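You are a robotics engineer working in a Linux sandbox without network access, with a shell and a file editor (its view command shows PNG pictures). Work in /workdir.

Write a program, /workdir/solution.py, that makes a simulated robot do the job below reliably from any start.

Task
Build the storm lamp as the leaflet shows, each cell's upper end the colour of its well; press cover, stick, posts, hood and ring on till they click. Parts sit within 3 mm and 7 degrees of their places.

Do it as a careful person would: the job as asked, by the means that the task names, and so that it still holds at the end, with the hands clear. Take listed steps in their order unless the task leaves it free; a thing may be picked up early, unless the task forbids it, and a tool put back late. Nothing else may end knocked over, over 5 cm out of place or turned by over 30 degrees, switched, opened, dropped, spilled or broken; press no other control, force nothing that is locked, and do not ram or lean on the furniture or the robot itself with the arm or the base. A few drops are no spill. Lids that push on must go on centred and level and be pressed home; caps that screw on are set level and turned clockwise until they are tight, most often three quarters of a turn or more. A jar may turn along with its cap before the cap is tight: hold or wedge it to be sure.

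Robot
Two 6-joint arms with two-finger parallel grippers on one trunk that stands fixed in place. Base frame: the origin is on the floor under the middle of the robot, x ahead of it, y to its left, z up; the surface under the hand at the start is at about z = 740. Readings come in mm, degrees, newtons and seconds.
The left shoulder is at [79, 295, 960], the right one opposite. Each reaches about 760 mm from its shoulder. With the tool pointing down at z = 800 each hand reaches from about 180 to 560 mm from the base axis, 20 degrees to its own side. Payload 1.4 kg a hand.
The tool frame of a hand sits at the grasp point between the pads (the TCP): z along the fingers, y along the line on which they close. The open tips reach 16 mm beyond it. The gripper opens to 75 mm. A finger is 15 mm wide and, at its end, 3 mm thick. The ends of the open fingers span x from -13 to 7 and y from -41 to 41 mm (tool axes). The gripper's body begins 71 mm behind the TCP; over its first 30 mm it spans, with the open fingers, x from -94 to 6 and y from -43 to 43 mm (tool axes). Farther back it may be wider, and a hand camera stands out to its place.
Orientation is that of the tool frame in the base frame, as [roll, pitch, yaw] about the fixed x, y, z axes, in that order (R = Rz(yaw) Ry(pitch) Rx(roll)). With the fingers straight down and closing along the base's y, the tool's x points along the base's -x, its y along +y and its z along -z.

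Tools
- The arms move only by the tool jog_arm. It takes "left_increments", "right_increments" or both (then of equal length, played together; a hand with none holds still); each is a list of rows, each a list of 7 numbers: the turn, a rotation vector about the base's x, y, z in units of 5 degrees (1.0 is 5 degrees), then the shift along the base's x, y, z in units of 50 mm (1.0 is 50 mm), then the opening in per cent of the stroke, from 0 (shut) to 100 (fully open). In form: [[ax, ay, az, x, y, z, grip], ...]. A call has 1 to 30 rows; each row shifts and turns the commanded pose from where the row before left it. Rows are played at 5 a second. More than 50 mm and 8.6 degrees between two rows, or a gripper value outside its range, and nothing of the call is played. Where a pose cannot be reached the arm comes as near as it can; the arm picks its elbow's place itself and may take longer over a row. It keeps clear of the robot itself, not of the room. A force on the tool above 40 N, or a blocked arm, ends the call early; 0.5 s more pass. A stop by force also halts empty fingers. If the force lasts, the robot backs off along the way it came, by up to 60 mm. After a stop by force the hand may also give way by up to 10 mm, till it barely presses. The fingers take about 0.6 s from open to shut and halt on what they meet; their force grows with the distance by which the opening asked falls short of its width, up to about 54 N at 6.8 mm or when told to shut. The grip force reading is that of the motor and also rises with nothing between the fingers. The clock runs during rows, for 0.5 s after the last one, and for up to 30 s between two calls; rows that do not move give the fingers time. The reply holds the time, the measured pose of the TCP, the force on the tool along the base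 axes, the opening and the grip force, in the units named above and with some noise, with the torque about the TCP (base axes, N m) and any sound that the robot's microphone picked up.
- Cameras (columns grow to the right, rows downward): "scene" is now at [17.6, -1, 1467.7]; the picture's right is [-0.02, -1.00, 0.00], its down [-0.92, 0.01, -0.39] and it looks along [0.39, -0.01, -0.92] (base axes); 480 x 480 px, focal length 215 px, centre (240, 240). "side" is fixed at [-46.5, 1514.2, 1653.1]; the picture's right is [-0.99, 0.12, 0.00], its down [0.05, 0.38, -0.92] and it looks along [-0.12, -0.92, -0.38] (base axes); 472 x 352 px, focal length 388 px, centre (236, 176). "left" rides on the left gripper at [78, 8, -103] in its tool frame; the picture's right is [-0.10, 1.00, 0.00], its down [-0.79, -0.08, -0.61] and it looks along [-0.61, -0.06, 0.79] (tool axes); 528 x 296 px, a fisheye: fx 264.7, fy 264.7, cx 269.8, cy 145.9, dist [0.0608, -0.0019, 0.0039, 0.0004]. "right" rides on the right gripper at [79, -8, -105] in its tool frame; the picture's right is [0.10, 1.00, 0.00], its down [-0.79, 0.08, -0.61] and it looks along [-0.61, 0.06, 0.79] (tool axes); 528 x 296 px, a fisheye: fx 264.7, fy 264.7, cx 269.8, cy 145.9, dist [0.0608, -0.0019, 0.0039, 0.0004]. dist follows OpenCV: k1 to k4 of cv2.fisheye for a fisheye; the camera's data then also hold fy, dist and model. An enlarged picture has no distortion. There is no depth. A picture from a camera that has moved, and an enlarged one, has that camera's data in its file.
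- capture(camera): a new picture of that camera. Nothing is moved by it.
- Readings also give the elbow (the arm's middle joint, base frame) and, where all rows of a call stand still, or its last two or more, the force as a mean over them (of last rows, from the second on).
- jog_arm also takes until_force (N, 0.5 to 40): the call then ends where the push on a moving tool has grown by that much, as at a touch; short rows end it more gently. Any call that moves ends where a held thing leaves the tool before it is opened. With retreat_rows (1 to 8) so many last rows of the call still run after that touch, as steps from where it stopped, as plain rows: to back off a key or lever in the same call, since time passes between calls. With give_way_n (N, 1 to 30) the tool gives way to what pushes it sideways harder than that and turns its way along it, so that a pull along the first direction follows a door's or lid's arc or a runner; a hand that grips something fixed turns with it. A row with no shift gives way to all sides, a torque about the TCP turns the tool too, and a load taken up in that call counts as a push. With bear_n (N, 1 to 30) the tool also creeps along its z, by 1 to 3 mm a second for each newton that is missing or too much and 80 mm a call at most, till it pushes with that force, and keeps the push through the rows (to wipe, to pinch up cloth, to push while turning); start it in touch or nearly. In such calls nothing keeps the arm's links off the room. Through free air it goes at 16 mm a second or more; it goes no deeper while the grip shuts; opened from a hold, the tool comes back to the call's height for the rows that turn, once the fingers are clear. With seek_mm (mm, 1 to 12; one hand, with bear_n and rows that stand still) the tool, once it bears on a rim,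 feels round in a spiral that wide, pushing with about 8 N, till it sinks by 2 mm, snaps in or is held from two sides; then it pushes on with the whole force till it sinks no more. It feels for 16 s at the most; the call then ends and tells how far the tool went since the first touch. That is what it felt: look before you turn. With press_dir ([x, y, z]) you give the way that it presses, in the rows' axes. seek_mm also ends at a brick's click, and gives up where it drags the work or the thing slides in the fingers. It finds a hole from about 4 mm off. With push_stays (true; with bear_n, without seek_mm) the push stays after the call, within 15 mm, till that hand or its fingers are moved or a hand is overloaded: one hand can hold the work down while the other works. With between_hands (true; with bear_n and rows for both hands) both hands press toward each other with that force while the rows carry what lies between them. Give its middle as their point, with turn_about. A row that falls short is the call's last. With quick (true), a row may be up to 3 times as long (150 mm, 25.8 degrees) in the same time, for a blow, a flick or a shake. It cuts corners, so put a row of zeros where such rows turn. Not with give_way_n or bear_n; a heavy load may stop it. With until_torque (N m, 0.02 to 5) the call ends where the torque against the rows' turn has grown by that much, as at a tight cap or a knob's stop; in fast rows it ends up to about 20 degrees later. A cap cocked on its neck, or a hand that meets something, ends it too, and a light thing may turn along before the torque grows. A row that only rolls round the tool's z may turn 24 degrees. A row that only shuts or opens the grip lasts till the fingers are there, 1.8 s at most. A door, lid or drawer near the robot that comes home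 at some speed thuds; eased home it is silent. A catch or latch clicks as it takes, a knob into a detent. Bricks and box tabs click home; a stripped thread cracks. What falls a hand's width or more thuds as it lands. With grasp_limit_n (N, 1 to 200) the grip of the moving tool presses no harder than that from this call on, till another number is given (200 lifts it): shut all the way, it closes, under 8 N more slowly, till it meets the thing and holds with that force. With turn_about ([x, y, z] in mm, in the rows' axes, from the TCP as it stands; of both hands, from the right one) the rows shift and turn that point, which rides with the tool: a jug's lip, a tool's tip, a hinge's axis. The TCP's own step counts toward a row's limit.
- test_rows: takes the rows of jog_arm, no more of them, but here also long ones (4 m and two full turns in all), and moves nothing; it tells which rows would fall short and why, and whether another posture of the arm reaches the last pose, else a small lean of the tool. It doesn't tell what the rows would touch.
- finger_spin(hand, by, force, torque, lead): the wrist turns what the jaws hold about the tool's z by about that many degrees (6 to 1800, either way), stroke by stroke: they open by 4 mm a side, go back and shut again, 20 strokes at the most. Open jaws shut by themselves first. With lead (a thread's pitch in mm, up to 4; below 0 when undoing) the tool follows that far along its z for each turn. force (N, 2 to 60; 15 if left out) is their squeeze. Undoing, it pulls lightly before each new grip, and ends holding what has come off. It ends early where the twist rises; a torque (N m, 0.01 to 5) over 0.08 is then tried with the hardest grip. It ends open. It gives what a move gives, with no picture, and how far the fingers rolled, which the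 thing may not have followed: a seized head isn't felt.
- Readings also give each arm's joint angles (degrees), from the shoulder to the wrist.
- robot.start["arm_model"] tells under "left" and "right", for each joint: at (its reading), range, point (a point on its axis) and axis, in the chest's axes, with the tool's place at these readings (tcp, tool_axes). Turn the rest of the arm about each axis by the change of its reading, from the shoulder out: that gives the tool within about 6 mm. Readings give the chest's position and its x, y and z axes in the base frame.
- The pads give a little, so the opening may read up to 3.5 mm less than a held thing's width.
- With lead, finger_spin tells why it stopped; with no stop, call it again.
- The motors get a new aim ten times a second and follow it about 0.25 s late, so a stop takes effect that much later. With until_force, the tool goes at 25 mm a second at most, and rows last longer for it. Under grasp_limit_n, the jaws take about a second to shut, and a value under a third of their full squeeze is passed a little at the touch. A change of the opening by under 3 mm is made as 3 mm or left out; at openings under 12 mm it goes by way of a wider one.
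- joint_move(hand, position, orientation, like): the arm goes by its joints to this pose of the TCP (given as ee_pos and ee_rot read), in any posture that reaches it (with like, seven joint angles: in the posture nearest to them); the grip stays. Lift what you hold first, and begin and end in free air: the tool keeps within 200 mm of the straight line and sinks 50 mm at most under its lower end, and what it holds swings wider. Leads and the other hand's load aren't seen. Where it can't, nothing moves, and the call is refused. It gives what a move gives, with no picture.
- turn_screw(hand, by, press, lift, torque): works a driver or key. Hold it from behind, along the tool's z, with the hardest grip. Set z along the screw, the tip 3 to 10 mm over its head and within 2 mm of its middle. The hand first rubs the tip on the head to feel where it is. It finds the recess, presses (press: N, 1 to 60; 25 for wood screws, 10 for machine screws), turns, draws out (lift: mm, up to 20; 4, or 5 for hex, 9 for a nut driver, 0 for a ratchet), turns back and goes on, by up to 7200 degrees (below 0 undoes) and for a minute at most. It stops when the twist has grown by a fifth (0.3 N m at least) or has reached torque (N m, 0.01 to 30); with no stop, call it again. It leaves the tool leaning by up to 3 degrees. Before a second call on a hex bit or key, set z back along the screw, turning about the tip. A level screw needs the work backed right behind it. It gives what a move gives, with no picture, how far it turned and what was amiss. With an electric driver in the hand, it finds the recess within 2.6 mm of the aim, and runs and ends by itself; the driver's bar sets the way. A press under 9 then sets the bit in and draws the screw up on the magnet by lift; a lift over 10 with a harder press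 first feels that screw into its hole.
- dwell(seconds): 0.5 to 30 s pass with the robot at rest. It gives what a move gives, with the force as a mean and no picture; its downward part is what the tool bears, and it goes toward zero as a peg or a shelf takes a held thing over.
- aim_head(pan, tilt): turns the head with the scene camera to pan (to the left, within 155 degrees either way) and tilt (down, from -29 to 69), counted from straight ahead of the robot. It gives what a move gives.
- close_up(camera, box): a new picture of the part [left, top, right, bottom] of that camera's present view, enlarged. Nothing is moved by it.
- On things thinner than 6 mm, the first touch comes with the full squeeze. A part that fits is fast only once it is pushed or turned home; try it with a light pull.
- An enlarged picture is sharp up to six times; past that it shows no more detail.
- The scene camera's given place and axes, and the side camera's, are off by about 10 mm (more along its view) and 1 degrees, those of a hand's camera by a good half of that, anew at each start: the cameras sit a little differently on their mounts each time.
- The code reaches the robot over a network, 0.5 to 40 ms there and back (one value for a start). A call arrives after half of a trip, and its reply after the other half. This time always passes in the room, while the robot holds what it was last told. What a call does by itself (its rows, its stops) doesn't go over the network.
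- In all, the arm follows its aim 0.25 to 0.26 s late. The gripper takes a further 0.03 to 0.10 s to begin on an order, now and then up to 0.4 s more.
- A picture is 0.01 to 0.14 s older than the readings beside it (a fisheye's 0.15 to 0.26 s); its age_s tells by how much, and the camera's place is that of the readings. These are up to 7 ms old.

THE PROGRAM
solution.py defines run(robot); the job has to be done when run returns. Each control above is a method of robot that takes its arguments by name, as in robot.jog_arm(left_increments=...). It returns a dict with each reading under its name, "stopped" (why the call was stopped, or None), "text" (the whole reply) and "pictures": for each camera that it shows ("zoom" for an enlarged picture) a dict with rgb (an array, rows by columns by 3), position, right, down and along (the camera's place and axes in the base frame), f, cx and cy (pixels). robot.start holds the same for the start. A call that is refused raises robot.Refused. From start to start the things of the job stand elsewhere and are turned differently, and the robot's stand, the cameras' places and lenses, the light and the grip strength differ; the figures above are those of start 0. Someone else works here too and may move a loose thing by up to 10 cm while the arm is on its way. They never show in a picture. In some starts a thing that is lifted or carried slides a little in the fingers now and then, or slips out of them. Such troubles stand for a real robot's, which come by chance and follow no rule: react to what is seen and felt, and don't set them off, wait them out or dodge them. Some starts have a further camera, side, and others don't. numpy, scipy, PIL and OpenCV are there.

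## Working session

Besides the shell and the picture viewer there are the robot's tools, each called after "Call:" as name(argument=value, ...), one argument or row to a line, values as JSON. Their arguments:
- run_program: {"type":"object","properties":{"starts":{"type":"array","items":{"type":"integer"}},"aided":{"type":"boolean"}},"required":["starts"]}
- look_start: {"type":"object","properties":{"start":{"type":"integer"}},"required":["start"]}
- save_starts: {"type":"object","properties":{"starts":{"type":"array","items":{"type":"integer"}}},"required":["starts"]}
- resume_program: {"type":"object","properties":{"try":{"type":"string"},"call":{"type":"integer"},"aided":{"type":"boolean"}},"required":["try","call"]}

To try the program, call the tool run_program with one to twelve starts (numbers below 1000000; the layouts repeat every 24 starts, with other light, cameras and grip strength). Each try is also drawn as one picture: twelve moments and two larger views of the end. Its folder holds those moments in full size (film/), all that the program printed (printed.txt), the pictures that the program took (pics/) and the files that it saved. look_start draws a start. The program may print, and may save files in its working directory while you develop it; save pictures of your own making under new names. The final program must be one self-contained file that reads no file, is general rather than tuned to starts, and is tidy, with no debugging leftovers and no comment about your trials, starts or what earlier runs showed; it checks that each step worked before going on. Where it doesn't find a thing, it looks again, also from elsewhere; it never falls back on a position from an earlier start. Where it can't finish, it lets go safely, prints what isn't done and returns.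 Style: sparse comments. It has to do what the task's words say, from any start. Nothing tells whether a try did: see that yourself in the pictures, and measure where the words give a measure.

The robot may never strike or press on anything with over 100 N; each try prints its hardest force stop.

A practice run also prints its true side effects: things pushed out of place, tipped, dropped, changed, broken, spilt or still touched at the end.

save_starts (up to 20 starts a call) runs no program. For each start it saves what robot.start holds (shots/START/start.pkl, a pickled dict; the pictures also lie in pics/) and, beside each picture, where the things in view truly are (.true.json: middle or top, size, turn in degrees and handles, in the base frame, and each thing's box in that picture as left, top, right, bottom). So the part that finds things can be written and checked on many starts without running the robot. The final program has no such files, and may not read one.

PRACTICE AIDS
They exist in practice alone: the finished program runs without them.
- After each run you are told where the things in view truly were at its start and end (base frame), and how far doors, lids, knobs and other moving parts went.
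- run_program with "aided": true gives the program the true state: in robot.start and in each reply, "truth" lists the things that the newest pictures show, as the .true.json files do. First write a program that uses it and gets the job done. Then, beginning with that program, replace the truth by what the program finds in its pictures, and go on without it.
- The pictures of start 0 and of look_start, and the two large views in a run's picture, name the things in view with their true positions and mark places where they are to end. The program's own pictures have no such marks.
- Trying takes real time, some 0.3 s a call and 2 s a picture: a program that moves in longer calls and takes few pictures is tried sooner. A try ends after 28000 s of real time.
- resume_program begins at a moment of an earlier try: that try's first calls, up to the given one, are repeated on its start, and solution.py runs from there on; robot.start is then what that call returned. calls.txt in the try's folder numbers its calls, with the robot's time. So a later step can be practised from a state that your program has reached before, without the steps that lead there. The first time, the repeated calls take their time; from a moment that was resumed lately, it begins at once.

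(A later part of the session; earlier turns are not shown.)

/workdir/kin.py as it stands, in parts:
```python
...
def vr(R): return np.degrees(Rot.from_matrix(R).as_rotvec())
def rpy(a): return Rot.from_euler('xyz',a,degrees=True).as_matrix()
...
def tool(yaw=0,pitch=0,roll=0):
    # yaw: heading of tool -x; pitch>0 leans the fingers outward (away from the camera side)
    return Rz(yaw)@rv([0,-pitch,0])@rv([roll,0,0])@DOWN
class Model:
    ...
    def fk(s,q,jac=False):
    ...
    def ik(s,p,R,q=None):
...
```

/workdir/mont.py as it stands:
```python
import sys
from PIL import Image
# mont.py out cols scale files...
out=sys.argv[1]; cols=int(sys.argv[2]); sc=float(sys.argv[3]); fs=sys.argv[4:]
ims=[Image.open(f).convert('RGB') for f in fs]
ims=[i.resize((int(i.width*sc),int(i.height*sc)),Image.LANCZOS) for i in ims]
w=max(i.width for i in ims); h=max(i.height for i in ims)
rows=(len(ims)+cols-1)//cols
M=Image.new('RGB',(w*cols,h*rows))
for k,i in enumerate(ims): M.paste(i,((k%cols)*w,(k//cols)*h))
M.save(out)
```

```bash
cd /workdir; cat > solution.py <<'E'
import numpy as np, pickle, sys, os, time
print(os.getcwd(), os.listdir('.'))
sys.path.insert(0,'/workdir')
from kin import *
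np.set_printoptions(precision=1,suppress=True,linewidth=150)
def run(robot):
    st=robot.start
    cmd={s:[np.array(st[s+'_ee_pos']),rpy(st[s+'_ee_rot'])] for s in ('left','right')}
    def go(s,p,R,step=25,hold=2):
        p=np.array(p,float)
        dp=p-cmd[s][0]; dr=vr(R@cmd[s][1].T)
        n=int(max(1,np.ceil(np.linalg.norm(dp)/step),np.ceil(np.linalg.norm(dr)/6)))
        rows=[list(dr/n/5)+list(dp/n/50)+[100]]*n+[[0]*6+[100]]*hold
        t=time.time()
        r=robot.jog_arm(**{s+'_increments':rows})
        cmd[s]=[p,R]
        print(s,p,'err',np.array(r[s+'_ee_pos'])-p,vr(rpy(r[s+'_ee_rot'])@R.T),r[s+'_contact_force'],r['stopped'],r['time'],round(time.time()-t,1))
        return r
    def shot(s,boxes=()):
        t=time.time()
        r=robot.capture(camera=s); print(list(r.keys()),time.time()-t)
        for b in boxes:
            t=time.time()
            r=robot.close_up(camera=s,box=b)
            print(r['text'], {k:(v if k!='rgb' else v.shape) for k,v in r['pictures']['zoom'].items()},time.time()-t)
    go('left',[300,330,980],tool(0))
    go('right',[280,0,900],tool(30))
    shot('right',[[0,0,528,296],[190,0,350,120],[0,0,160,120],[220,100,320,200]])
    for d in ([1,0,0],[1,0,0],[1,0,0],[1,0,0],[-1,0,0],[-1,0,0],[-1,0,0],[-1,0,0],[0,1,0],[0,1,0],[0,1,0],[0,1,0],[0,-1,0],[0,-1,0],[0,-1,0],[0,-1,0],[0,0,1],[0,0,1],[0,0,1],[0,0,1],[0,0,-1],[0,0,-1],[0,0,-1],[0,0,-1],[0,0,0],[0,0,0]):
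        go('right',cmd['right'][0]+2*np.array(d),tool(30))
    go('right',[280,0,830],tool(30))
    shot('right',[[170,0,370,200]])
    r=robot.jog_arm(right_increments=[[0]*6+[0]]*5); print(r['text'])
    shot('right',[[170,100,370,296]])
E
```

```text
(no output)
```

Call:
run_program(
  starts=[0],
  aided=true,
)

```text
start 0: the program ran to its end; ended at 38 s after 39 calls; force stops 0; side effects: none; picture: runs/005_start0/film.png
truly, at the start (base frame, mm): lamp base middle [274.0, 5.0, 757.0], turned 101.0 degrees; lamp cell middle [433.0, -7.0, 765.0], turned -90.0 degrees; lamp cell middle [361.0, 38.0, 765.0], turned 112.0 degrees; lamp cell middle [215.0, 120.0, 770.0], turned 90.0 degrees; lamp cell middle [280.0, 120.0, 770.0], turned 90.0 degrees; reflector middle [318.0, -307.0, 753.0], turned 77.0 degrees; clear globe middle [406.0, -291.0, 784.0], turned -83.0 degrees; cell cover middle [221.0, -185.0, 770.0], turned -137.0 degrees; light stick middle [415.0, 200.0, 781.0], turned -90.0 degrees; guard post middle [350.0, 200.0, 798.0], turned -90.0 degrees; guard post middle [350.0, 120.0, 798.0], turned -90.0 degrees; lamp hood middle [391.0, -139.0, 756.0], turned -43.0 degrees; carrying ring middle [230.0, 290.0, 748.0], turned 51.0 degrees; lamp parts board middle [315.0, 160.0, 749.0], turned -90.0 degrees; cross divider middle [314.0, 485.0, 782.0], turned -90.0 degrees; cross divider middle [262.0, 485.0, 782.0], turned -90.0 degrees
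truly, at the end (base frame, mm): lamp base middle [274.0, 5.0, 757.0], turned 101.0 degrees; lamp cell middle [433.0, -7.0, 765.0], turned -90.0 degrees; lamp cell middle [361.0, 38.0, 765.0], turned 112.0 degrees; lamp cell middle [215.0, 120.0, 770.0], turned 90.0 degrees; lamp cell middle [280.0, 120.0, 770.0], turned 90.0 degrees; reflector middle [318.0, -307.0, 753.0], turned 77.0 degrees; clear globe middle [406.0, -291.0, 784.0], turned -83.0 degrees; cell cover middle [221.0, -185.0, 770.0], turned -137.0 degrees; light stick middle [415.0, 200.0, 781.0], turned -90.0 degrees; guard post middle [350.0, 200.0, 798.0], turned -90.0 degrees; guard post middle [350.0, 120.0, 798.0], turned -90.0 degrees; lamp hood middle [391.0, -139.0, 756.0], turned -43.0 degrees; carrying ring middle [230.0, 290.0, 748.0], turned 51.0 degrees; lamp parts board middle [315.0, 160.0, 749.0], turned -90.0 degrees; cross divider middle [314.0, 485.0, 782.0], turned -90.0 degrees; cross divider middle [262.0, 485.0, 782.0], turned -90.0 degrees
  0. 902.] err [ 2.2  3.  -0.1] [ 0.4 -0.3  0. ] [1.7, 2.1, 0.5] None 23.6 0.5
right [280.   0. 904.] err [ 2.1  2.7 -2. ] [ 0.4 -0.3  0. ] [1.0, 1.4, 0.1] None 24.7 0.4
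right [280.   0. 906.] err [ 1.   1.7 -3.8] [ 0.1 -0.   0. ] [0.7, 1.5, -0.9] None 25.8 0.5
right [280.   0. 908.] err [ 0.2  0.7 -5.1] [-0.2  0.1  0. ] [0.3, -0.1, -0.9] None 27.0 0.5
right [280.   0. 906.] err [ 0.6  0.6 -3.2] [-0.1  0.1  0. ] [1.4, -0.2, -0.6] None 28.1 0.5
right [280.   0. 904.] err [ 0.5  1.1 -1.3] [0. 0. 0.] [2.7, 3.0, 1.5] None 29.2 0.6
right [280.   0. 902.] err [0.4 1.2 0.6] [0. 0. 0.] [2.6, 3.7, 1.0] None 30.4 0.5
right [280.   0. 900.] err [0.3 1.3 1.9] [0. 0. 0.] [2.2, 3.7, 2.4] None 31.5 0.5
right [280.   0. 900.] err [0.3 1.3 1.8] [0. 0. 0.] [3.4, 2.6, 1.3] None 32.6 0.5
right [280.   0. 900.] err [0.2 1.2 1.7] [0. 0. 0.] [4.1, 3.9, 1.9] None 33.8 0.5
right [280.   0. 830.] err [0.5 2.3 9.3] [ 0.8 -0.7  0. ] [0.7, -0.1, 2.5] None 35.3 0.8
['stopped', 'text', 'taken', 'truth', 'pictures'] 0.6349313259124756
2.31 times; it has an f, cx and cy of its own {'position': array([214.1, -45.6, 942.6]), 'right': array([-0.6,  0.8,  0. ]), 'down': array([0.6, 0.5, 0.6]), 'along': array([ 0.5,  0.4, -0.8]), 'f': 612.2, 'cx': 263.2, 'cy': 390.4, 'age_s': 0.243, 'rgb': (528, 528, 3)} 0.5462849140167236
time: 37.5
left_ee_pos: [299.5, 330.6, 979.1]
left_ee_rot: [179.8, -1.2, -179.6]
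left_contact_force: [3.3, -1.1, 0.4]
left_mean force: [3.44, -0.18, 1.02]
left_torque: [0.03, 0.03, 0.05]
left_width: 74.9
left_grasp_force: 0.1
left_joint angles: [-6.0, 3.9, 0.0, 101.0, 76.3, 90.3, -5.7]
left_elbow: [98.0, 304.0, 1223.0]
right_ee_pos: [280.1, 2.4, 839.0]
right_ee_rot: [179.6, 1.0, -150.0]
right_contact_force: [-0.4, -0.4, 1.6]
right_mean force: [-0.04, -0.29, 1.87]
right_torque: [-0.04, 0.07, 0.01]
right_width: 0.0
right_grasp_force: 41.5
right_joint angles: [51.5, 36.2, 0.0, 89.2, 53.6, 90.0, 21.5]
right_elbow: [168.9, -162.0, 1173.0]
right joints allow a turn about the tool's z of: [100.0, -140.0]
chest position: [-0.0, -0.1, 960.1]
chest axes: [[1.0, 0.0, 0.0], [0.0, 1.0, 0.0], [0.0, 0.0, 1.0]]
head pan, tilt: [-0.9, 67.3]
['stopped', 'text', 'taken', 'truth', 'pictures'] 0.6030869483947754
2.30 times; it has an f, cx and cy of its own {'position': array([213.8, -45.5, 942.4]), 'right': array([-0.6,  0.8,  0. ]), 'down': array([0.6, 0.5, 0.6]), 'along': array([ 0.5,  0.4, -0.8]), 'f': 608.9, 'cx': 263.2, 'cy': 121.2, 'age_s': 0.229, 'rgb': (528, 528, 3)} 0.5335121154785156
```

```bash
cd /workdir; head -36 runs/005_start0/printed.txt | cut -c1-330; ls runs/005_start0/pics | tr '\n' ' '; cat runs/005_start0/pics/005_zoom.json; P=runs/005_start0/pics; python3 mont.py pics/a.png 3 1 $P/003_right.png $P/004_zoom.png $P/005_zoom.png $P/006_zoom.png $P/007_zoom.png $P/035_right.png $P/036_zoom.png $P/038_right.png $P/039_zoom.png
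```

```text
/workdir/runs/005_start0 ['.link', 'solution.py', 'printed.txt', 'pics']
left [300. 330. 980.] err [1.1 0.2 0. ] [0.3 1.1 0.4] [4.2, -1.1, 1.2] None 2.0 0.8
right [280.   0. 900.] err [-2.4 -6.1  2. ] [-0.2  0.2 -1.2] [-3.9, -7.2, -1.6] None 4.1 0.8
['stopped', 'text', 'taken', 'truth', 'pictures'] 0.7292485237121582
0.63 times; it has an f, cx and cy of its own {'position': array([ 212.2,  -50.8, 1007.4]), 'right': array([-0.6,  0.8, -0. ]), 'down': array([0.7, 0.4, 0.6]), 'along': array([ 0.5,  0.3, -0.8]), 'f': 166.5, 'cx': 274.7, 'cy': 261.0, 'age_s': 0.225, 'rgb': (528, 528, 3)} 0.5403051376342773
2.94 times; it has an f, cx and cy of its own {'position': array([ 212.3,  -50.6, 1007.6]), 'right': array([-0.6,  0.8, -0. ]), 'down': array([0.7, 0.4, 0.6]), 'along': array([ 0.5,  0.3, -0.8]), 'f': 777.9, 'cx': 263.0, 'cy': 542.5, 'age_s': 0.232, 'rgb': (528, 528, 3)} 0.4505465030670166
1.66 times; it has an f, cx and cy of its own {'position': array([ 212.5,  -50.4, 1007.7]), 'right': array([-0.6,  0.8, -0. ]), 'down': array([0.7, 0.4, 0.6]), 'along': array([ 0.5,  0.3, -0.8]), 'f': 439.5, 'cx': 719.6, 'cy': 481.1, 'age_s': 0.229, 'rgb': (528, 528, 3)} 0.47974681854248047
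5.17 times; it has an f, cx and cy of its own {'position': array([ 212.5,  -50.4, 1007.8]), 'right': array([-0.6,  0.8, -0. ]), 'down': array([0.7, 0.4, 0.6]), 'along': array([ 0.5,  0.3, -0.8]), 'f': 1367.9, 'cx': 262.5, 'cy': 241.8, 'age_s': 0.236, 'rgb': (528, 528, 3)} 0.5160152912139893
right [282.   0. 900.] err [-2.4 -4.   2.2] [ 0.   0.  -0.9] [-4.7, -7.3, -1.4] None 5.4 0.4
right [284.   0. 900.] err [-2.5 -2.7  3.1] [ 0.2 -0.2 -0.7] [-5.1, -6.6, -1.4] None 6.5 0.5
right [286.   0. 900.] err [-2.8 -1.8  3.2] [ 0.4 -0.2 -0.6] [-5.5, -5.4, -1.6] None 7.7 0.4
right [288.   0. 900.] err [-2.3 -0.5  3. ] [ 0.5 -0.4 -0.5] [-6.3, -6.6, -2.7] None 8.8 0.4
right [286.   0. 900.] err [-0.9  0.1  2.9] [ 0.6 -0.5 -0.4] [-3.1, -4.2, -0.3] None 9.9 0.4
right [284.   0. 900.] err [0.8 0.6 2.9] [ 0.6 -0.5 -0.3] [-0.7, -2.1, 0.5] None 11.1 0.4
right [282.   0. 900.] err [2.6 0.7 3.1] [ 0.6 -0.5 -0.3] [-0.7, -0.5, 0.4] None 12.2 0.6
right [280.   0. 900.] err [3.6 0.5 2.4] [ 0.5 -0.4 -0.2] [2.9, 2.7, 1.6] None 13.3 0.4
right [280.   2. 900.] err [ 3.4 -1.4  2.2] [ 0.4 -0.3 -0.2] [1.2, -0.1, 1.1] None 14.5 0.4
right [280.   4. 900.] err [ 2.3 -2.5  2.2] [ 0.4 -0.3  0. ] [-0.7, -2.5, 0.2] None 15.6 0.4
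right [280.   6. 900.] err [ 1.9 -4.3  2.1] [ 0.4 -0.3  0. ] [-3.5, -5.7, -1.3] None 16.8 0.4
right [280.   8. 900.] err [ 1.8 -3.6  2.2] [ 0.6 -0.4  0.1] [-4.2, -6.9, -2.5] None 17.9 0.6
right [280.   6. 900.] err [ 1.9 -1.4  2.2] [ 0.6 -0.5  0.1] [-2.6, -4.1, -0.9] None 19.0 0.4
right [280.   4. 900.] err [2.  0.7 2.3] [ 0.6 -0.5  0.1] [-0.3, -2.2, -0.1] None 20.2 0.4
right [280.   2. 900.] err [2.2 2.6 2.3] [ 0.6 -0.5  0. ] [1.1, 0.2, 1.4] None 21.3 0.4
right [280.   0. 900.] err [2.4 3.3 1.8] [ 0.5 -0.4  0. ] [2.4, 2.4, 2.0] None 22.4 0.4
right [280.   0. 902.] err [ 2.2  3.  -0.1] [ 0.4 -0.3  0. ] [1.7, 2.1, 0.5] None 23.6 0.5
right [280.   0. 904.] err [ 2.1  2.7 -2. ] [ 0.4 -0.3  0. ] [1.0, 1.4, 0.1] None 24.7 0.4
right [280.   0. 906.] err [ 1.   1.7 -3.8] [ 0.1 -0.   0. ] [0.7, 1.5, -0.9] None 25.8 0.5
right [280.   0. 908.] err [ 0.2  0.7 -5.1] [-0.2  0.1  0. ] [0.3, -0.1, -0.9] None 27.0 0.5
right [280.   0. 906.] err [ 0.6  0.6 -3.2] [-0.1  0.1  0. ] [1.4, -0.2, -0.6] None 28.1 0.5
right [280.   0. 904.] err [ 0.5  1.1 -1.3] [0. 0. 0.] [2.7, 3.0, 1.5] None 29.2 0.6
right [280.   0. 902.] err [0.4 1.2 0.6] [0. 0. 0.] [2.6, 3.7, 1.0] None 30.4 0.5
right [280.   0. 900.] err [0.3 1.3 1.9] [0. 0. 0.] [2.2, 3.7, 2.4] None 31.5 0.5
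right [280.   0. 900.] err [0.3 1.3 1.8] [0. 0. 0.] [3.4, 2.6, 1.3] None 32.6 0.5
right [280.   0. 900.] err [0.2 1.2 1.7] [0. 0. 0.] [4.1, 3.9, 1.9] None 33.8 0.5
right [280.   0. 830.] err [0.5 2.3 9.3] [ 0.8 -0.7  0. ] [0.7, -0.1, 2.5] None 35.3 0.8
['stopped', 'text', 'taken', 'truth', 'pictures'] 0.6349313259124756
000_left.json 000_left.png 000_right.json 000_right.png 000_scene.json 000_scene.png 000_side.json 000_side.png 003_right.json 003_right.png 004_zoom.json 004_zoom.png 005_zoom.json 005_zoom.png 006_zoom.json 006_zoom.png 007_zoom.json 007_zoom.png 041_right.json 041_right.png 042_zoom.json 042_zoom.png 044_right.json 044_right.png 045_zoom.json 045_zoom.png {"position": [212.3, -50.6, 1007.6], "right": [-0.5664, 0.8241, -0.0002], "down": [0.6535, 0.4491, 0.6093], "along": [0.5022, 0.345, -0.793], "f": 777.9, "cx": 263.0, "cy": 542.5, "age_s": 0.232}Traceback (most recent call last):
  File "/workdir/mont.py", line 5, in <module>
    ims=[Image.open(f).convert('RGB') for f in fs]
         ~~~~~~~~~~^^^
    fp = builtins.open(filename, "rb")
FileNotFoundError: [Errno 2] No such file or directory: 'runs/005_start0/pics/035_right.png'
```

View /workdir/pics/a.png

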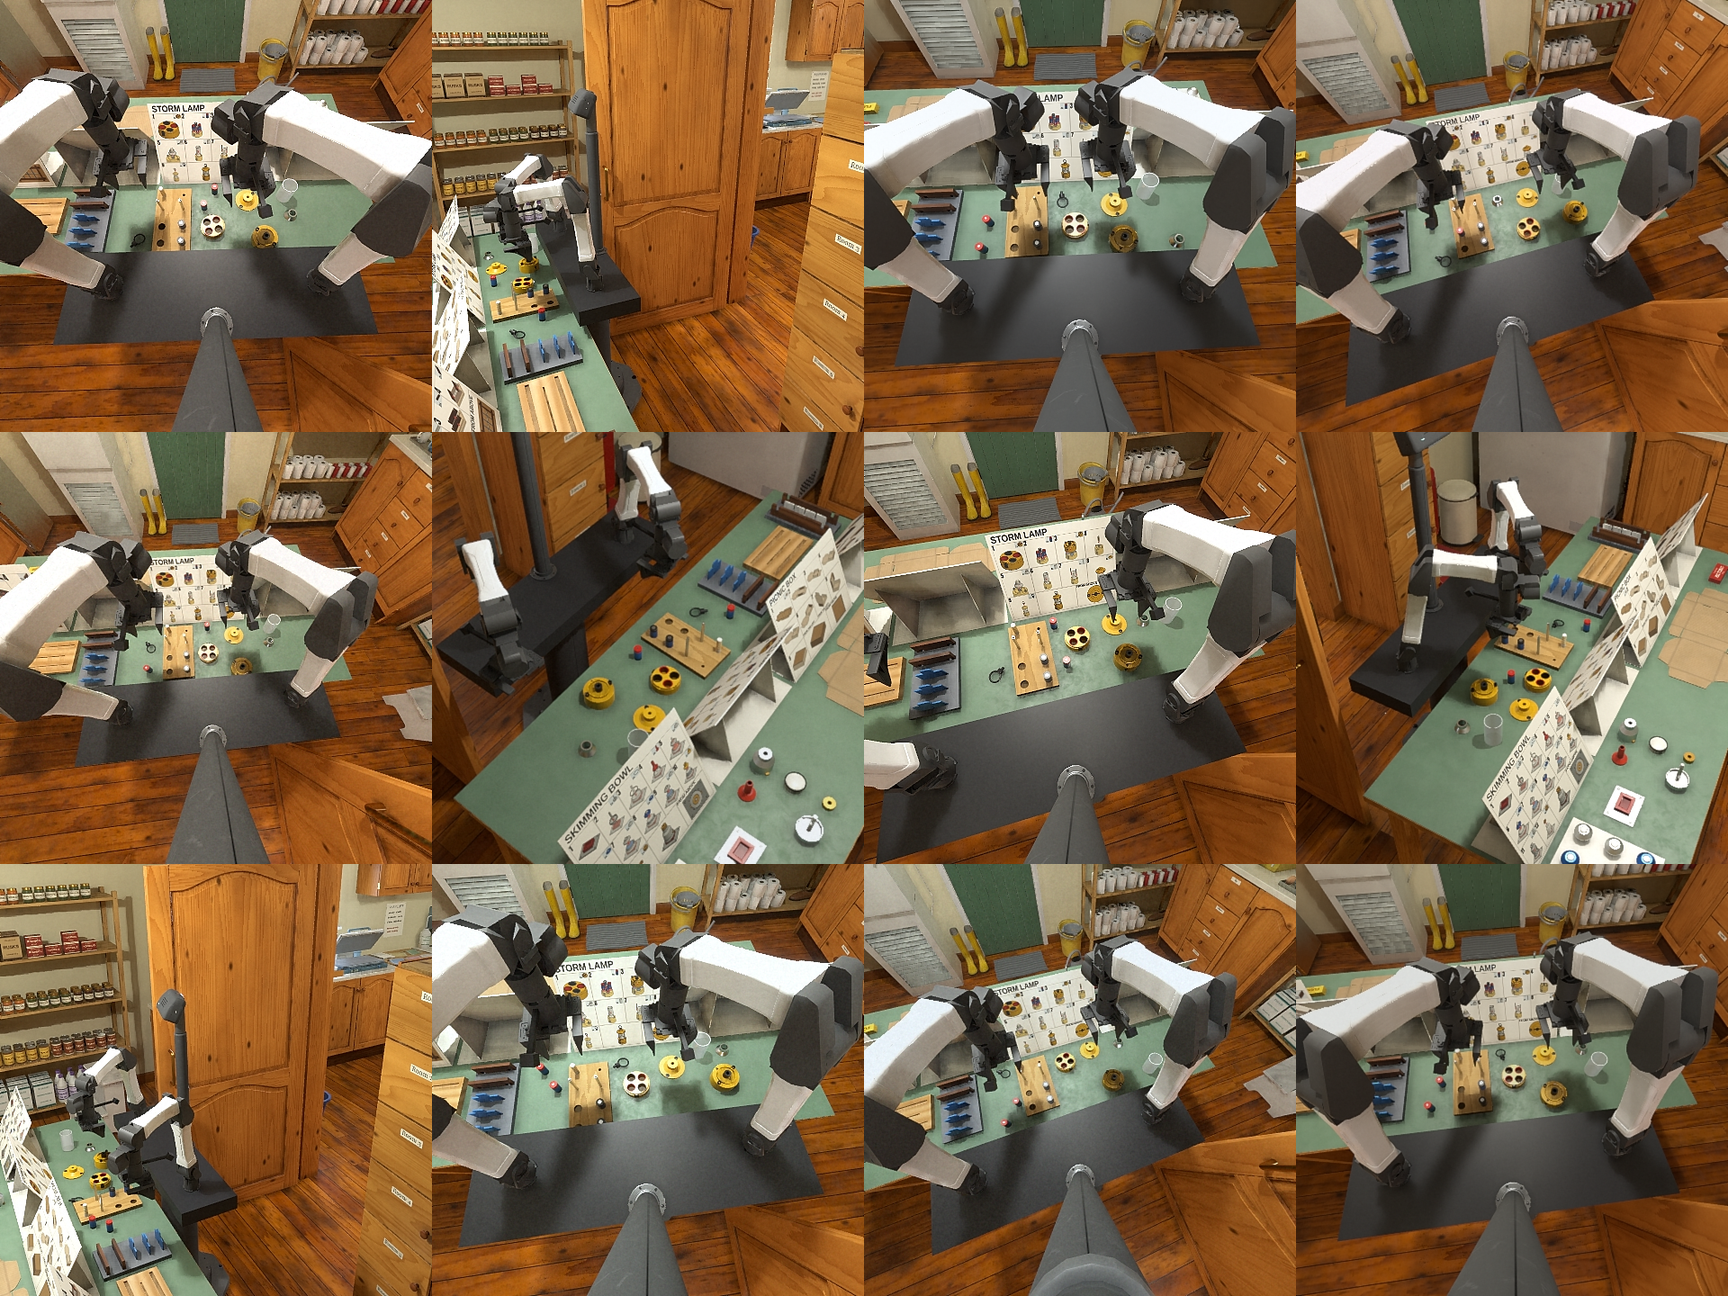

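```bash
cd /workdir; P=runs/005_start0/pics; python3 mont.py pics/c.png 3 1 $P/003_right.png $P/005_zoom.png $P/007_zoom.png $P/044_right.png $P/042_zoom.png $P/045_zoom.png
```

```text
(no output)
```

View /workdir/pics/c.png

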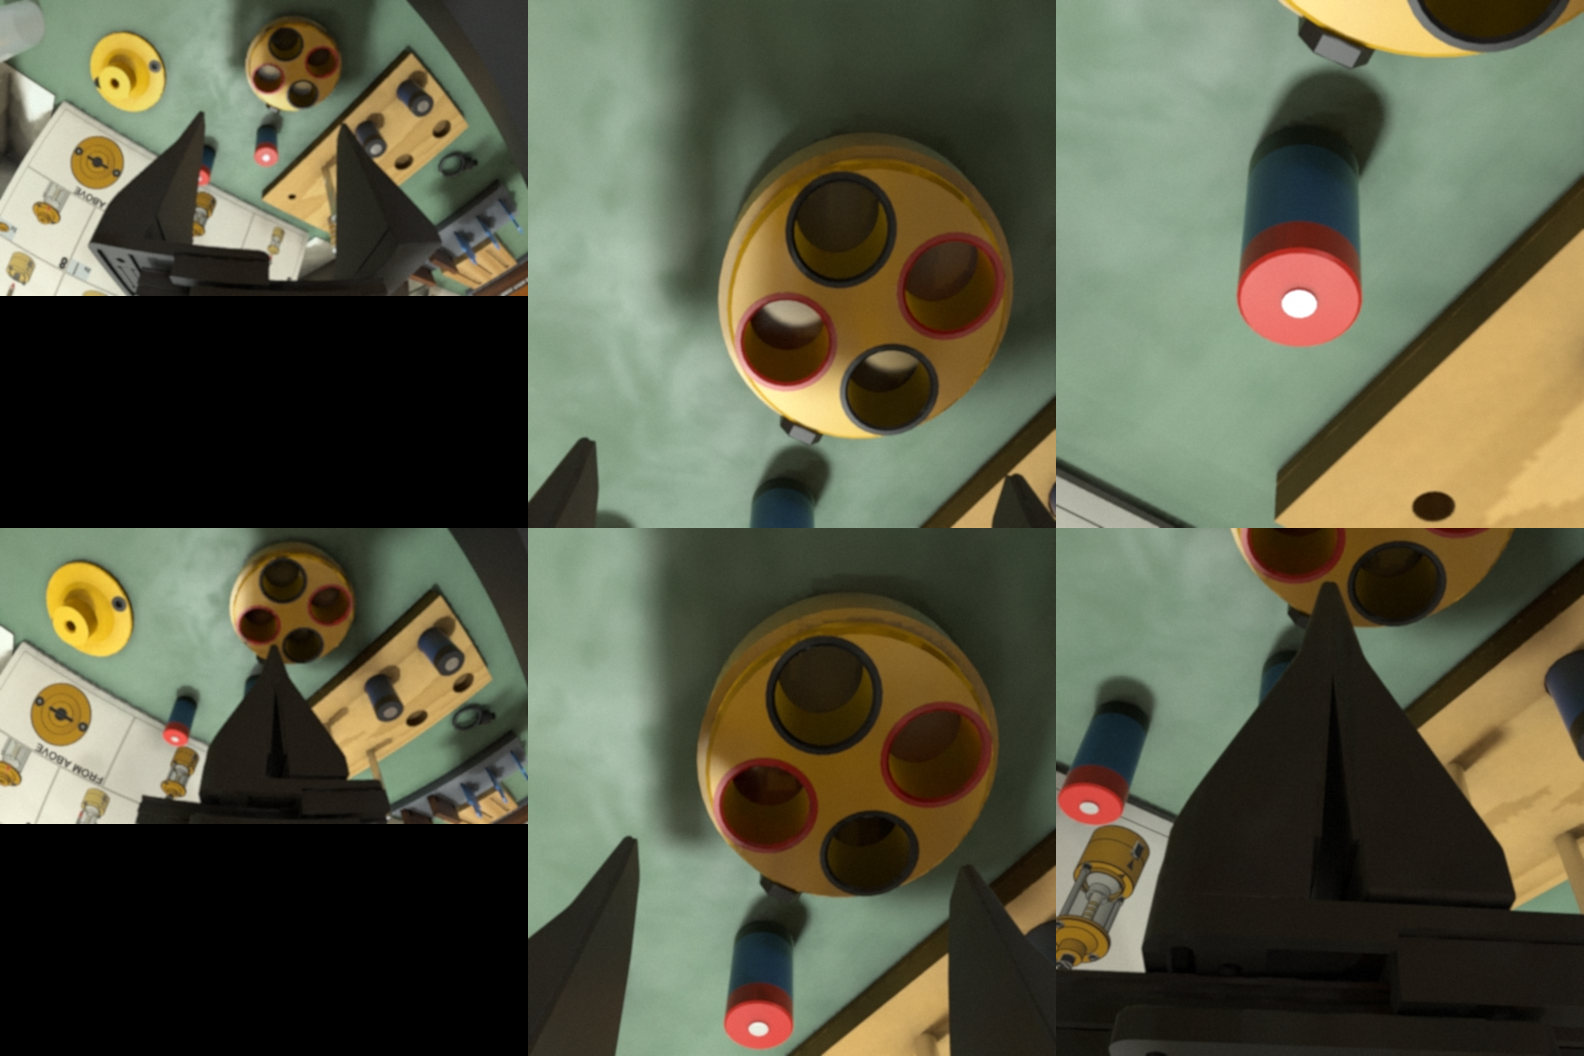

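```bash
cd /workdir; cat > dev0.py <<'E'
import numpy as np, pickle, sys, os, time
from kin import *
np.set_printoptions(precision=2,suppress=True,linewidth=150)
class Dev:
    def __init__(s,robot):
        s.r=robot; st=robot.start; s.last=st
        s.m={h:Model(st,h) for h in ('left','right')}
        s.cmd={h:[np.array(st[h+'_ee_pos']),rpy(st[h+'_ee_rot'])] for h in ('left','right')}
        s.grip={'left':100,'right':100}; s.log=[]
    def go(s,h,p,R,step=25,hold=2,say=False,**kw):
        p=np.array(p,float)
        dp=p-s.cmd[h][0]; dr=vr(R@s.cmd[h][1].T)
        n=int(max(1,np.ceil(np.linalg.norm(dp)/step),np.ceil(np.linalg.norm(dr)/6)))
        rows=[list(dr/n/5)+list(dp/n/50)+[s.grip[h]]]*n+[[0]*6+[s.grip[h]]]*hold
        r=s.r.jog_arm(**{h+'_increments':rows},**kw); s.last=r
        s.cmd[h]=[p,R]
        if say or r['stopped'] or 'reach' in r['text']: print(h,p,'err',np.array(r[h+'_ee_pos'])-p,vr(rpy(r[h+'_ee_rot'])@R.T),r[h+'_contact_force'],r['stopped'],[l for l in r['text'].split('\n') if 'reach' in l])
        return r
    def q(s,h): return np.array(s.last[h+'_joint angles'])[[0,1,3,4,5,6]]
    def snap(s,h,name,pt=None,rad=50):
        r=s.r.capture(camera=h); c=r['pictures'][h]
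        s.log.append((name,h,'wide',c,s.last,r.get('truth')))
        if pt is None: return
        d=np.array(pt)-c['position']; v=np.array([d@c['right'],d@c['down'],d@c['along']])
        th=np.arctan2(np.hypot(*v[:2]),v[2]); u=np.array([c['cx'],c['cy']])+c['f']*th*(1+.06*th*th)*v[:2]/np.hypot(*v[:2])
        w=max(44,c['f']*rad/np.linalg.norm(d))
        u=np.clip(u,[w,w],[528-w,296-w])
        r=s.r.close_up(camera=h,box=[int(u[0]-w),int(u[1]-w),int(u[0]+w),int(u[1]+w)])
        s.log.append((name,h,'zoom',r['pictures']['zoom'],s.last,r.get('truth')))
    def save(s): pickle.dump(s.log,open('log.pkl','wb'))
E
cat > solution.py <<'E'
import sys; sys.path.insert(0,'/workdir')
from dev0 import *
def run(robot):
    D=Dev(robot); h='right'; m=D.m[h]
    D.go('left',[300,330,980],tool(0))
    D.go(h,[350,-150,940],tool(25))
    q0,_=m.ik(*D.cmd[h]); out=[]
    def jq(q,hold=1):
        r=D.go(h,*m.fk(q),hold=hold)
        qq,_=m.ik(np.array(r[h+'_ee_pos']),rpy(r[h+'_ee_rot']),D.q(h))
        print(q-q0,'meas',D.q(h)-q0,'lag',q-D.q(h),r[h+'_contact_force'])
    jq(q0)
    x=0
    for d in [.4]*7+[-.4]*14+[.4]*7:
        x+=d; jq(q0+x)
    for x in (4,4,4,-4,-4,-4,0,0): jq(q0+x)
    for i in range(6):
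        for x in (3,-3,0): jq(q0+x*np.eye(6)[i])
    r=robot.dwell(seconds=10); print(np.array(r[h+'_joint angles'])[[0,1,3,4,5,6]]-q0)
    jq(q0)
E
```

```text
(no output)
```

Call:
run_program(
  starts=[0],
)

```text
start 0: the program ran to its end; ended at 70 s after 59 calls; force stops 0; side effects: none; picture: runs/006_start0/film.png
truly, at the start (base frame, mm): lamp base middle [274.0, 5.0, 757.0], turned 101.0 degrees; lamp cell middle [433.0, -7.0, 765.0], turned -90.0 degrees; lamp cell middle [361.0, 38.0, 765.0], turned 112.0 degrees; lamp cell middle [215.0, 120.0, 770.0], turned 90.0 degrees; lamp cell middle [280.0, 120.0, 770.0], turned 90.0 degrees; reflector middle [318.0, -307.0, 753.0], turned 77.0 degrees; clear globe middle [406.0, -291.0, 784.0], turned -83.0 degrees; cell cover middle [221.0, -185.0, 770.0], turned -137.0 degrees; light stick middle [415.0, 200.0, 781.0], turned -90.0 degrees; guard post middle [350.0, 200.0, 798.0], turned -90.0 degrees; guard post middle [350.0, 120.0, 798.0], turned -90.0 degrees; lamp hood middle [391.0, -139.0, 756.0], turned -43.0 degrees; carrying ring middle [230.0, 290.0, 748.0], turned 51.0 degrees; lamp parts board middle [315.0, 160.0, 749.0], turned -90.0 degrees; cross divider middle [314.0, 485.0, 782.0], turned -90.0 degrees; cross divider middle [262.0, 485.0, 782.0], turned -90.0 degrees
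truly, at the end (base frame, mm): lamp base middle [274.0, 5.0, 757.0], turned 101.0 degrees; lamp cell middle [433.0, -7.0, 765.0], turned -90.0 degrees; lamp cell middle [361.0, 38.0, 765.0], turned 112.0 degrees; lamp cell middle [215.0, 120.0, 770.0], turned 90.0 degrees; lamp cell middle [280.0, 120.0, 770.0], turned 90.0 degrees; reflector middle [318.0, -307.0, 753.0], turned 77.0 degrees; clear globe middle [406.0, -291.0, 784.0], turned -83.0 degrees; cell cover middle [221.0, -185.0, 770.0], turned -137.0 degrees; light stick middle [415.0, 200.0, 781.0], turned -90.0 degrees; guard post middle [350.0, 200.0, 798.0], turned -90.0 degrees; guard post middle [350.0, 120.0, 798.0], turned -90.0 degrees; lamp hood middle [391.0, -139.0, 756.0], turned -43.0 degrees; carrying ring middle [230.0, 290.0, 748.0], turned 51.0 degrees; cross divider middle [314.0, 485.0, 782.0], turned -90.0 degrees; cross divider middle [262.0, 485.0, 782.0], turned -90.0 degrees; short mould wall middle [370.0, 485.0, 771.0], turned -90.0 degrees
3, -0.5, 1.8]
[0. 0. 0. 0. 0. 0.] meas [-0.48 -0.92 -0.98 -0.2  -0.6  -0.67] lag [0.48 0.92 0.98 0.2  0.6  0.67] [1.8, 0.0, 1.4]
[3. 0. 0. 0. 0. 0.] meas [ 2.42 -0.92 -0.88 -0.2  -0.5  -0.67] lag [0.58 0.92 0.88 0.2  0.5  0.67] [2.0, 0.0, 2.6]
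[-3.  0.  0.  0.  0.  0.] meas [-3.08 -0.92 -0.78 -0.2  -0.5  -0.67] lag [0.08 0.92 0.78 0.2  0.5  0.67] [0.4, 0.7, 1.6]
[0. 0. 0. 0. 0. 0.] meas [-0.48 -0.92 -0.78 -0.2  -0.5  -0.67] lag [0.48 0.92 0.78 0.2  0.5  0.67] [1.0, 0.3, 1.4]
[0. 3. 0. 0. 0. 0.] meas [-0.48  1.78 -0.68 -0.1  -0.5  -0.67] lag [0.48 1.22 0.68 0.1  0.5  0.67] [0.4, -0.6, 0.9]
[ 0. -3.  0.  0.  0.  0.] meas [-0.48 -2.12 -0.78  0.   -0.5  -0.67] lag [ 0.48 -0.88  0.78 -0.    0.5   0.67] [4.2, 0.8, 0.2]
[0. 0. 0. 0. 0. 0.] meas [-0.48 -1.02 -0.58 -0.1  -0.5  -0.67] lag [0.48 1.02 0.58 0.1  0.5  0.67] [-0.7, -0.7, 0.4]
[0. 0. 3. 0. 0. 0.] meas [-0.38 -0.92  1.82  0.   -0.5  -0.67] lag [ 0.38  0.92  1.18 -0.    0.5   0.67] [0.4, -0.2, 2.3]
[ 0.  0. -3.  0.  0.  0.] meas [-0.48 -1.02 -1.78 -0.1  -0.5  -0.57] lag [ 0.48  1.02 -1.22  0.1   0.5   0.57] [-3.7, -3.0, -1.7]
[0. 0. 0. 0. 0. 0.] meas [-0.38 -1.02  0.12 -0.1  -0.5  -0.57] lag [ 0.38  1.02 -0.12  0.1   0.5   0.57] [1.4, 0.2, 1.3]
[0. 0. 0. 3. 0. 0.] meas [-0.38 -1.02  0.12  2.2  -0.5  -0.57] lag [ 0.38  1.02 -0.12  0.8   0.5   0.57] [-0.9, -0.8, 0.2]
[ 0.  0.  0. -3.  0.  0.] meas [-0.38 -0.92  0.12 -2.1  -0.5  -0.57] lag [ 0.38  0.92 -0.12 -0.9   0.5   0.57] [-1.7, -2.3, 0.4]
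[0. 0. 0. 0. 0. 0.] meas [-0.38 -0.92  0.12 -0.7  -0.5  -0.57] lag [ 0.38  0.92 -0.12  0.7   0.5   0.57] [-1.4, -1.2, -0.4]
[0. 0. 0. 0. 3. 0.] meas [-0.38 -0.92  0.12 -0.4   2.   -0.57] lag [ 0.38  0.92 -0.12  0.4   1.    0.57] [-0.9, -1.9, 0.4]
[ 0.  0.  0.  0. -3.  0.] meas [-0.38 -0.92  0.12 -0.5  -2.3  -0.57] lag [ 0.38  0.92 -0.12  0.5  -0.7   0.57] [-2.8, -1.4, 0.5]
[0. 0. 0. 0. 0. 0.] meas [-0.38 -0.92  0.12 -0.4  -0.8  -0.57] lag [ 0.38  0.92 -0.12  0.4   0.8   0.57] [-1.0, -1.3, 0.9]
[0. 0. 0. 0. 0. 3.] meas [-0.38 -0.92  0.12 -0.4  -0.8   2.03] lag [ 0.38  0.92 -0.12  0.4   0.8   0.97] [-2.8, -1.6, -0.1]
[ 0.  0.  0.  0.  0. -3.] meas [-0.38 -0.92  0.12 -0.5  -0.8  -2.47] lag [ 0.38  0.92 -0.12  0.5   0.8  -0.53] [0.3, -0.1, 0.5]
[0. 0. 0. 0. 0. 0.] meas [-0.38 -0.92  0.12 -0.5  -0.7  -0.87] lag [ 0.38  0.92 -0.12  0.5   0.7   0.87] [-0.9, -0.4, 1.8]
[-0.28 -0.92  0.22 -0.5  -0.7  -0.67]
[0. 0. 0. 0. 0. 0.] meas [-0.28 -0.92  0.22 -0.5  -0.7  -0.67] lag [ 0.28  0.92 -0.22  0.5   0.7   0.67] [-0.3, -0.2, 0.2]
```

```bash
cd /workdir; cat $(ls -d runs/* | tail -1)/printed.txt
```

```text
[0. 0. 0. 0. 0. 0.] meas [ 0.32 -1.12  1.32  0.5   0.2   0.63] lag [-0.32  1.12 -1.32 -0.5  -0.2  -0.63] [-5.4, -2.3, -2.1]
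[0.4 0.4 0.4 0.4 0.4 0.4] meas [ 0.52 -0.52  1.32  0.6   0.3   0.63] lag [-0.12  0.92 -0.92 -0.2   0.1  -0.23] [-5.0, -3.1, -2.2]
[0.8 0.8 0.8 0.8 0.8 0.8] meas [ 0.62 -0.52  1.32  0.6   0.4   0.73] lag [ 0.18  1.32 -0.52  0.2   0.4   0.07] [-2.9, -3.1, 0.1]
[1.2 1.2 1.2 1.2 1.2 1.2] meas [ 0.72 -0.02  1.32  0.7   0.4   0.73] lag [ 0.48  1.22 -0.12  0.5   0.8   0.47] [-2.3, -2.5, 0.8]
[1.6 1.6 1.6 1.6 1.6 1.6] meas [1.12 0.18 1.42 0.8  0.8  1.13] lag [0.48 1.42 0.18 0.8  0.8  0.47] [1.0, -1.5, 1.6]
[2. 2. 2. 2. 2. 2.] meas [1.32 0.78 1.42 1.4  1.1  1.43] lag [0.68 1.22 0.58 0.6  0.9  0.57] [0.0, -0.6, 1.4]
[2.4 2.4 2.4 2.4 2.4 2.4] meas [1.92 1.48 1.42 2.   1.7  2.03] lag [0.48 0.92 0.98 0.4  0.7  0.37] [0.0, -1.0, 2.4]
[2.8 2.8 2.8 2.8 2.8 2.8] meas [2.12 1.58 1.82 2.3  1.8  2.23] lag [0.68 1.22 0.98 0.5  1.   0.57] [0.3, -0.4, 1.4]
[2.4 2.4 2.4 2.4 2.4 2.4] meas [2.12 1.58 2.02 2.2  1.9  2.23] lag [0.28 0.82 0.38 0.2  0.5  0.17] [0.3, -0.4, 1.7]
[2. 2. 2. 2. 2. 2.] meas [1.92 1.58 2.02 2.2  1.8  2.13] lag [ 0.08  0.42 -0.02 -0.2   0.2  -0.13] [-0.5, -0.4, 1.1]
[1.6 1.6 1.6 1.6 1.6 1.6] meas [1.72 1.58 2.02 2.2  1.8  2.13] lag [-0.12  0.02 -0.42 -0.6  -0.2  -0.53] [-1.8, 0.2, -0.6]
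[1.2 1.2 1.2 1.2 1.2 1.2] meas [1.72 1.58 1.92 1.7  1.7  1.73] lag [-0.52 -0.38 -0.72 -0.5  -0.5  -0.53] [-2.1, 0.4, -0.1]
[0.8 0.8 0.8 0.8 0.8 0.8] meas [1.42 1.48 1.92 1.3  1.5  1.53] lag [-0.62 -0.68 -1.12 -0.5  -0.7  -0.73] [-2.9, 0.3, -1.8]
[0.4 0.4 0.4 0.4 0.4 0.4] meas [1.02 1.48 1.62 0.9  1.   1.13] lag [-0.62 -1.08 -1.22 -0.5  -0.6  -0.73] [-2.3, 0.6, -2.8]
[0. 0. 0. 0. 0. 0.] meas [0.52 1.48 1.32 0.5  0.6  0.73] lag [-0.52 -1.48 -1.32 -0.5  -0.6  -0.73] [-0.8, 0.6, -2.2]
[-0.4 -0.4 -0.4 -0.4 -0.4 -0.4] meas [0.12 0.98 0.82 0.1  0.2  0.33] lag [-0.52 -1.38 -1.22 -0.5  -0.6  -0.73] [-0.5, 1.5, -2.9]
[-0.8 -0.8 -0.8 -0.8 -0.8 -0.8] meas [-0.28  0.38  0.52 -0.5  -0.2   0.03] lag [-0.52 -1.18 -1.32 -0.3  -0.6  -0.83] [-0.3, 1.0, -2.7]
[-1.2 -1.2 -1.2 -1.2 -1.2 -1.2] meas [-0.68  0.38 -0.08 -0.6  -0.5  -0.57] lag [-0.52 -1.58 -1.12 -0.6  -0.7  -0.63] [-0.3, 1.2, -1.7]
[-1.6 -1.6 -1.6 -1.6 -1.6 -1.6] meas [-1.08 -0.32 -0.28 -1.   -1.   -0.87] lag [-0.52 -1.28 -1.32 -0.6  -0.6  -0.73] [-0.3, 1.0, -3.6]
[-2. -2. -2. -2. -2. -2.] meas [-1.38 -0.62 -0.38 -1.5  -1.2  -1.37] lag [-0.62 -1.38 -1.62 -0.5  -0.8  -0.63] [-0.1, 0.8, -3.5]
[-2.4 -2.4 -2.4 -2.4 -2.4 -2.4] meas [-1.98 -0.92 -0.98 -1.7  -2.   -1.77] lag [-0.42 -1.48 -1.42 -0.7  -0.4  -0.63] [-0.3, 0.6, -3.4]
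[-2.8 -2.8 -2.8 -2.8 -2.8 -2.8] meas [-2.08 -1.62 -1.18 -2.2  -2.1  -2.27] lag [-0.72 -1.18 -1.62 -0.6  -0.7  -0.53] [-0.6, 1.9, -3.3]
[-2.4 -2.4 -2.4 -2.4 -2.4 -2.4] meas [-2.08 -1.62 -1.18 -2.2  -2.1  -2.27] lag [-0.32 -0.78 -1.22 -0.2  -0.3  -0.13] [0.1, 1.1, -1.5]
[-2. -2. -2. -2. -2. -2.] meas [-1.98 -1.62 -1.18 -2.2  -2.   -2.17] lag [-0.02 -0.38 -0.82  0.2  -0.    0.17] [-0.3, -1.9, -2.1]
[-1.6 -1.6 -1.6 -1.6 -1.6 -1.6] meas [-1.78 -1.52 -1.18 -2.2  -1.9  -1.87] lag [ 0.18 -0.08 -0.42  0.6   0.3   0.27] [-0.9, -1.8, -2.5]
[-1.2 -1.2 -1.2 -1.2 -1.2 -1.2] meas [-1.68 -1.52 -1.18 -2.   -1.9  -1.87] lag [ 0.48  0.32 -0.02  0.8   0.7   0.67] [0.0, 0.0, 0.3]
[-0.8 -0.8 -0.8 -0.8 -0.8 -0.8] meas [-1.28 -1.52 -1.18 -1.5  -1.4  -1.57] lag [0.48 0.72 0.38 0.7  0.6  0.77] [0.7, -1.1, 1.5]
[-0.4 -0.4 -0.4 -0.4 -0.4 -0.4] meas [-0.88 -1.52 -0.88 -1.4  -1.1  -0.87] lag [0.48 1.12 0.48 1.   0.7  0.47] [0.8, 0.3, 2.7]
[0. 0. 0. 0. 0. 0.] meas [-0.58 -0.92 -0.88 -0.6  -0.8  -0.67] lag [0.58 0.92 0.88 0.6  0.8  0.67] [0.6, -0.3, 2.8]
[4. 4. 4. 4. 4. 4.] meas [3.52 3.18 3.02 3.4  3.2  3.23] lag [0.48 0.82 0.98 0.6  0.8  0.77] [-0.6, -0.8, 2.0]
[4. 4. 4. 4. 4. 4.] meas [3.52 3.18 3.02 3.5  3.3  3.43] lag [0.48 0.82 0.98 0.5  0.7  0.57] [0.7, -0.4, 1.7]
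[4. 4. 4. 4. 4. 4.] meas [3.52 3.28 3.02 3.5  3.3  3.43] lag [0.48 0.72 0.98 0.5  0.7  0.57] [0.4, -0.1, 1.7]
[-4. -4. -4. -4. -4. -4.] meas [-3.68 -3.02 -2.88 -3.1  -3.3  -3.57] lag [-0.32 -0.98 -1.12 -0.9  -0.7  -0.43] [-0.7, 0.5, -3.3]
[-4. -4. -4. -4. -4. -4.] meas [-3.68 -3.02 -2.88 -3.2  -3.5  -3.67] lag [-0.32 -0.98 -1.12 -0.8  -0.5  -0.33] [-1.6, 0.7, -2.8]
[-4. -4. -4. -4. -4. -4.] meas [-3.68 -3.02 -2.88 -3.2  -3.5  -3.67] lag [-0.32 -0.98 -1.12 -0.8  -0.5  -0.33] [-0.9, 1.6, -4.0]
[0. 0. 0. 0. 0. 0.] meas [-0.58 -0.92 -1.08 -0.2  -0.7  -0.67] lag [0.58 0.92 1.08 0.2  0.7  0.67] [1.3, -0.5, 1.8]
[0. 0. 0. 0. 0. 0.] meas [-0.48 -0.92 -0.98 -0.2  -0.6  -0.67] lag [0.48 0.92 0.98 0.2  0.6  0.67] [1.8, 0.0, 1.4]
[3. 0. 0. 0. 0. 0.] meas [ 2.42 -0.92 -0.88 -0.2  -0.5  -0.67] lag [0.58 0.92 0.88 0.2  0.5  0.67] [2.0, 0.0, 2.6]
[-3.  0.  0.  0.  0.  0.] meas [-3.08 -0.92 -0.78 -0.2  -0.5  -0.67] lag [0.08 0.92 0.78 0.2  0.5  0.67] [0.4, 0.7, 1.6]
[0. 0. 0. 0. 0. 0.] meas [-0.48 -0.92 -0.78 -0.2  -0.5  -0.67] lag [0.48 0.92 0.78 0.2  0.5  0.67] [1.0, 0.3, 1.4]
[0. 3. 0. 0. 0. 0.] meas [-0.48  1.78 -0.68 -0.1  -0.5  -0.67] lag [0.48 1.22 0.68 0.1  0.5  0.67] [0.4, -0.6, 0.9]
[ 0. -3.  0.  0.  0.  0.] meas [-0.48 -2.12 -0.78  0.   -0.5  -0.67] lag [ 0.48 -0.88  0.78 -0.    0.5   0.67] [4.2, 0.8, 0.2]
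[0. 0. 0. 0. 0. 0.] meas [-0.48 -1.02 -0.58 -0.1  -0.5  -0.67] lag [0.48 1.02 0.58 0.1  0.5  0.67] [-0.7, -0.7, 0.4]
[0. 0. 3. 0. 0. 0.] meas [-0.38 -0.92  1.82  0.   -0.5  -0.67] lag [ 0.38  0.92  1.18 -0.    0.5   0.67] [0.4, -0.2, 2.3]
[ 0.  0. -3.  0.  0.  0.] meas [-0.48 -1.02 -1.78 -0.1  -0.5  -0.57] lag [ 0.48  1.02 -1.22  0.1   0.5   0.57] [-3.7, -3.0, -1.7]
[0. 0. 0. 0. 0. 0.] meas [-0.38 -1.02  0.12 -0.1  -0.5  -0.57] lag [ 0.38  1.02 -0.12  0.1   0.5   0.57] [1.4, 0.2, 1.3]
[0. 0. 0. 3. 0. 0.] meas [-0.38 -1.02  0.12  2.2  -0.5  -0.57] lag [ 0.38  1.02 -0.12  0.8   0.5   0.57] [-0.9, -0.8, 0.2]
[ 0.  0.  0. -3.  0.  0.] meas [-0.38 -0.92  0.12 -2.1  -0.5  -0.57] lag [ 0.38  0.92 -0.12 -0.9   0.5   0.57] [-1.7, -2.3, 0.4]
[0. 0. 0. 0. 0. 0.] meas [-0.38 -0.92  0.12 -0.7  -0.5  -0.57] lag [ 0.38  0.92 -0.12  0.7   0.5   0.57] [-1.4, -1.2, -0.4]
[0. 0. 0. 0. 3. 0.] meas [-0.38 -0.92  0.12 -0.4   2.   -0.57] lag [ 0.38  0.92 -0.12  0.4   1.    0.57] [-0.9, -1.9, 0.4]
[ 0.  0.  0.  0. -3.  0.] meas [-0.38 -0.92  0.12 -0.5  -2.3  -0.57] lag [ 0.38  0.92 -0.12  0.5  -0.7   0.57] [-2.8, -1.4, 0.5]
[0. 0. 0. 0. 0. 0.] meas [-0.38 -0.92  0.12 -0.4  -0.8  -0.57] lag [ 0.38  0.92 -0.12  0.4   0.8   0.57] [-1.0, -1.3, 0.9]
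[0. 0. 0. 0. 0. 3.] meas [-0.38 -0.92  0.12 -0.4  -0.8   2.03] lag [ 0.38  0.92 -0.12  0.4   0.8   0.97] [-2.8, -1.6, -0.1]
[ 0.  0.  0.  0.  0. -3.] meas [-0.38 -0.92  0.12 -0.5  -0.8  -2.47] lag [ 0.38  0.92 -0.12  0.5   0.8  -0.53] [0.3, -0.1, 0.5]
[0. 0. 0. 0. 0. 0.] meas [-0.38 -0.92  0.12 -0.5  -0.7  -0.87] lag [ 0.38  0.92 -0.12  0.5   0.7   0.87] [-0.9, -0.4, 1.8]
[-0.28 -0.92  0.22 -0.5  -0.7  -0.67]
[0. 0. 0. 0. 0. 0.] meas [-0.28 -0.92  0.22 -0.5  -0.7  -0.67] lag [ 0.28  0.92 -0.22  0.5   0.7   0.67] [-0.3, -0.2, 0.2]
```

```bash
cd /workdir; cat > solution.py <<'E'
import sys; sys.path.insert(0,'/workdir')
from dev0 import *
def view(D,h,name,pt,yaw,pitch,dist,ang,rad):
    # ang: angle of the sight line from the tool axis
    R=tool(yaw,pitch); a=np.radians(ang)
    p=np.array(pt)-R@(np.array([78,0,-103])+dist*np.array([-np.sin(a),0,np.cos(a)]))
    up=D.cmd[h][0].copy(); up[2]=max(up[2],930); D.go(h,up,D.cmd[h][1],hold=0)
    D.go(h,np.r_[p[:2],max(p[2],930)],R,hold=0); D.go(h,p,R,hold=4)
    D.snap(h,name,pt,rad)
def run(robot):
    D=Dev(robot); h='right'
    D.go('left',[300,330,980],tool(0))
    for name,pt,ya,rad in (('base',[274,5,760],50,62),('hood',[391,-139,756],25,62),('cover',[221,-185,775],75,62),('refl',[318,-307,753],20,38),('globe',[406,-291,784],0,62)):
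        view(D,h,name,pt,ya,0,230,22,rad)
        view(D,h,name,pt,ya+(30 if name!='base' else 20),15,260,28,rad)
        if name!='cover': view(D,h,name,pt,ya+40,30,280,32,rad)
    view(D,h,'cover',[221,-185,775],100,25,250,32,62)
    D.go(h,[300,-300,980],tool(0)); h='left'
    for name,pt,ya,rad in (('cell',[361,38,765],-50,36),('cellb',[280,120,770],-60,36),('post',[350,200,798],-30,60),('stick',[415,200,781],-30,50),('ring',[230,290,748],-75,42)):
        view(D,h,name,pt,ya,0,230,22,rad)
        view(D,h,name,pt,ya-25,25,270,32,rad)
    D.save()
E
```

```text
(no output)
```

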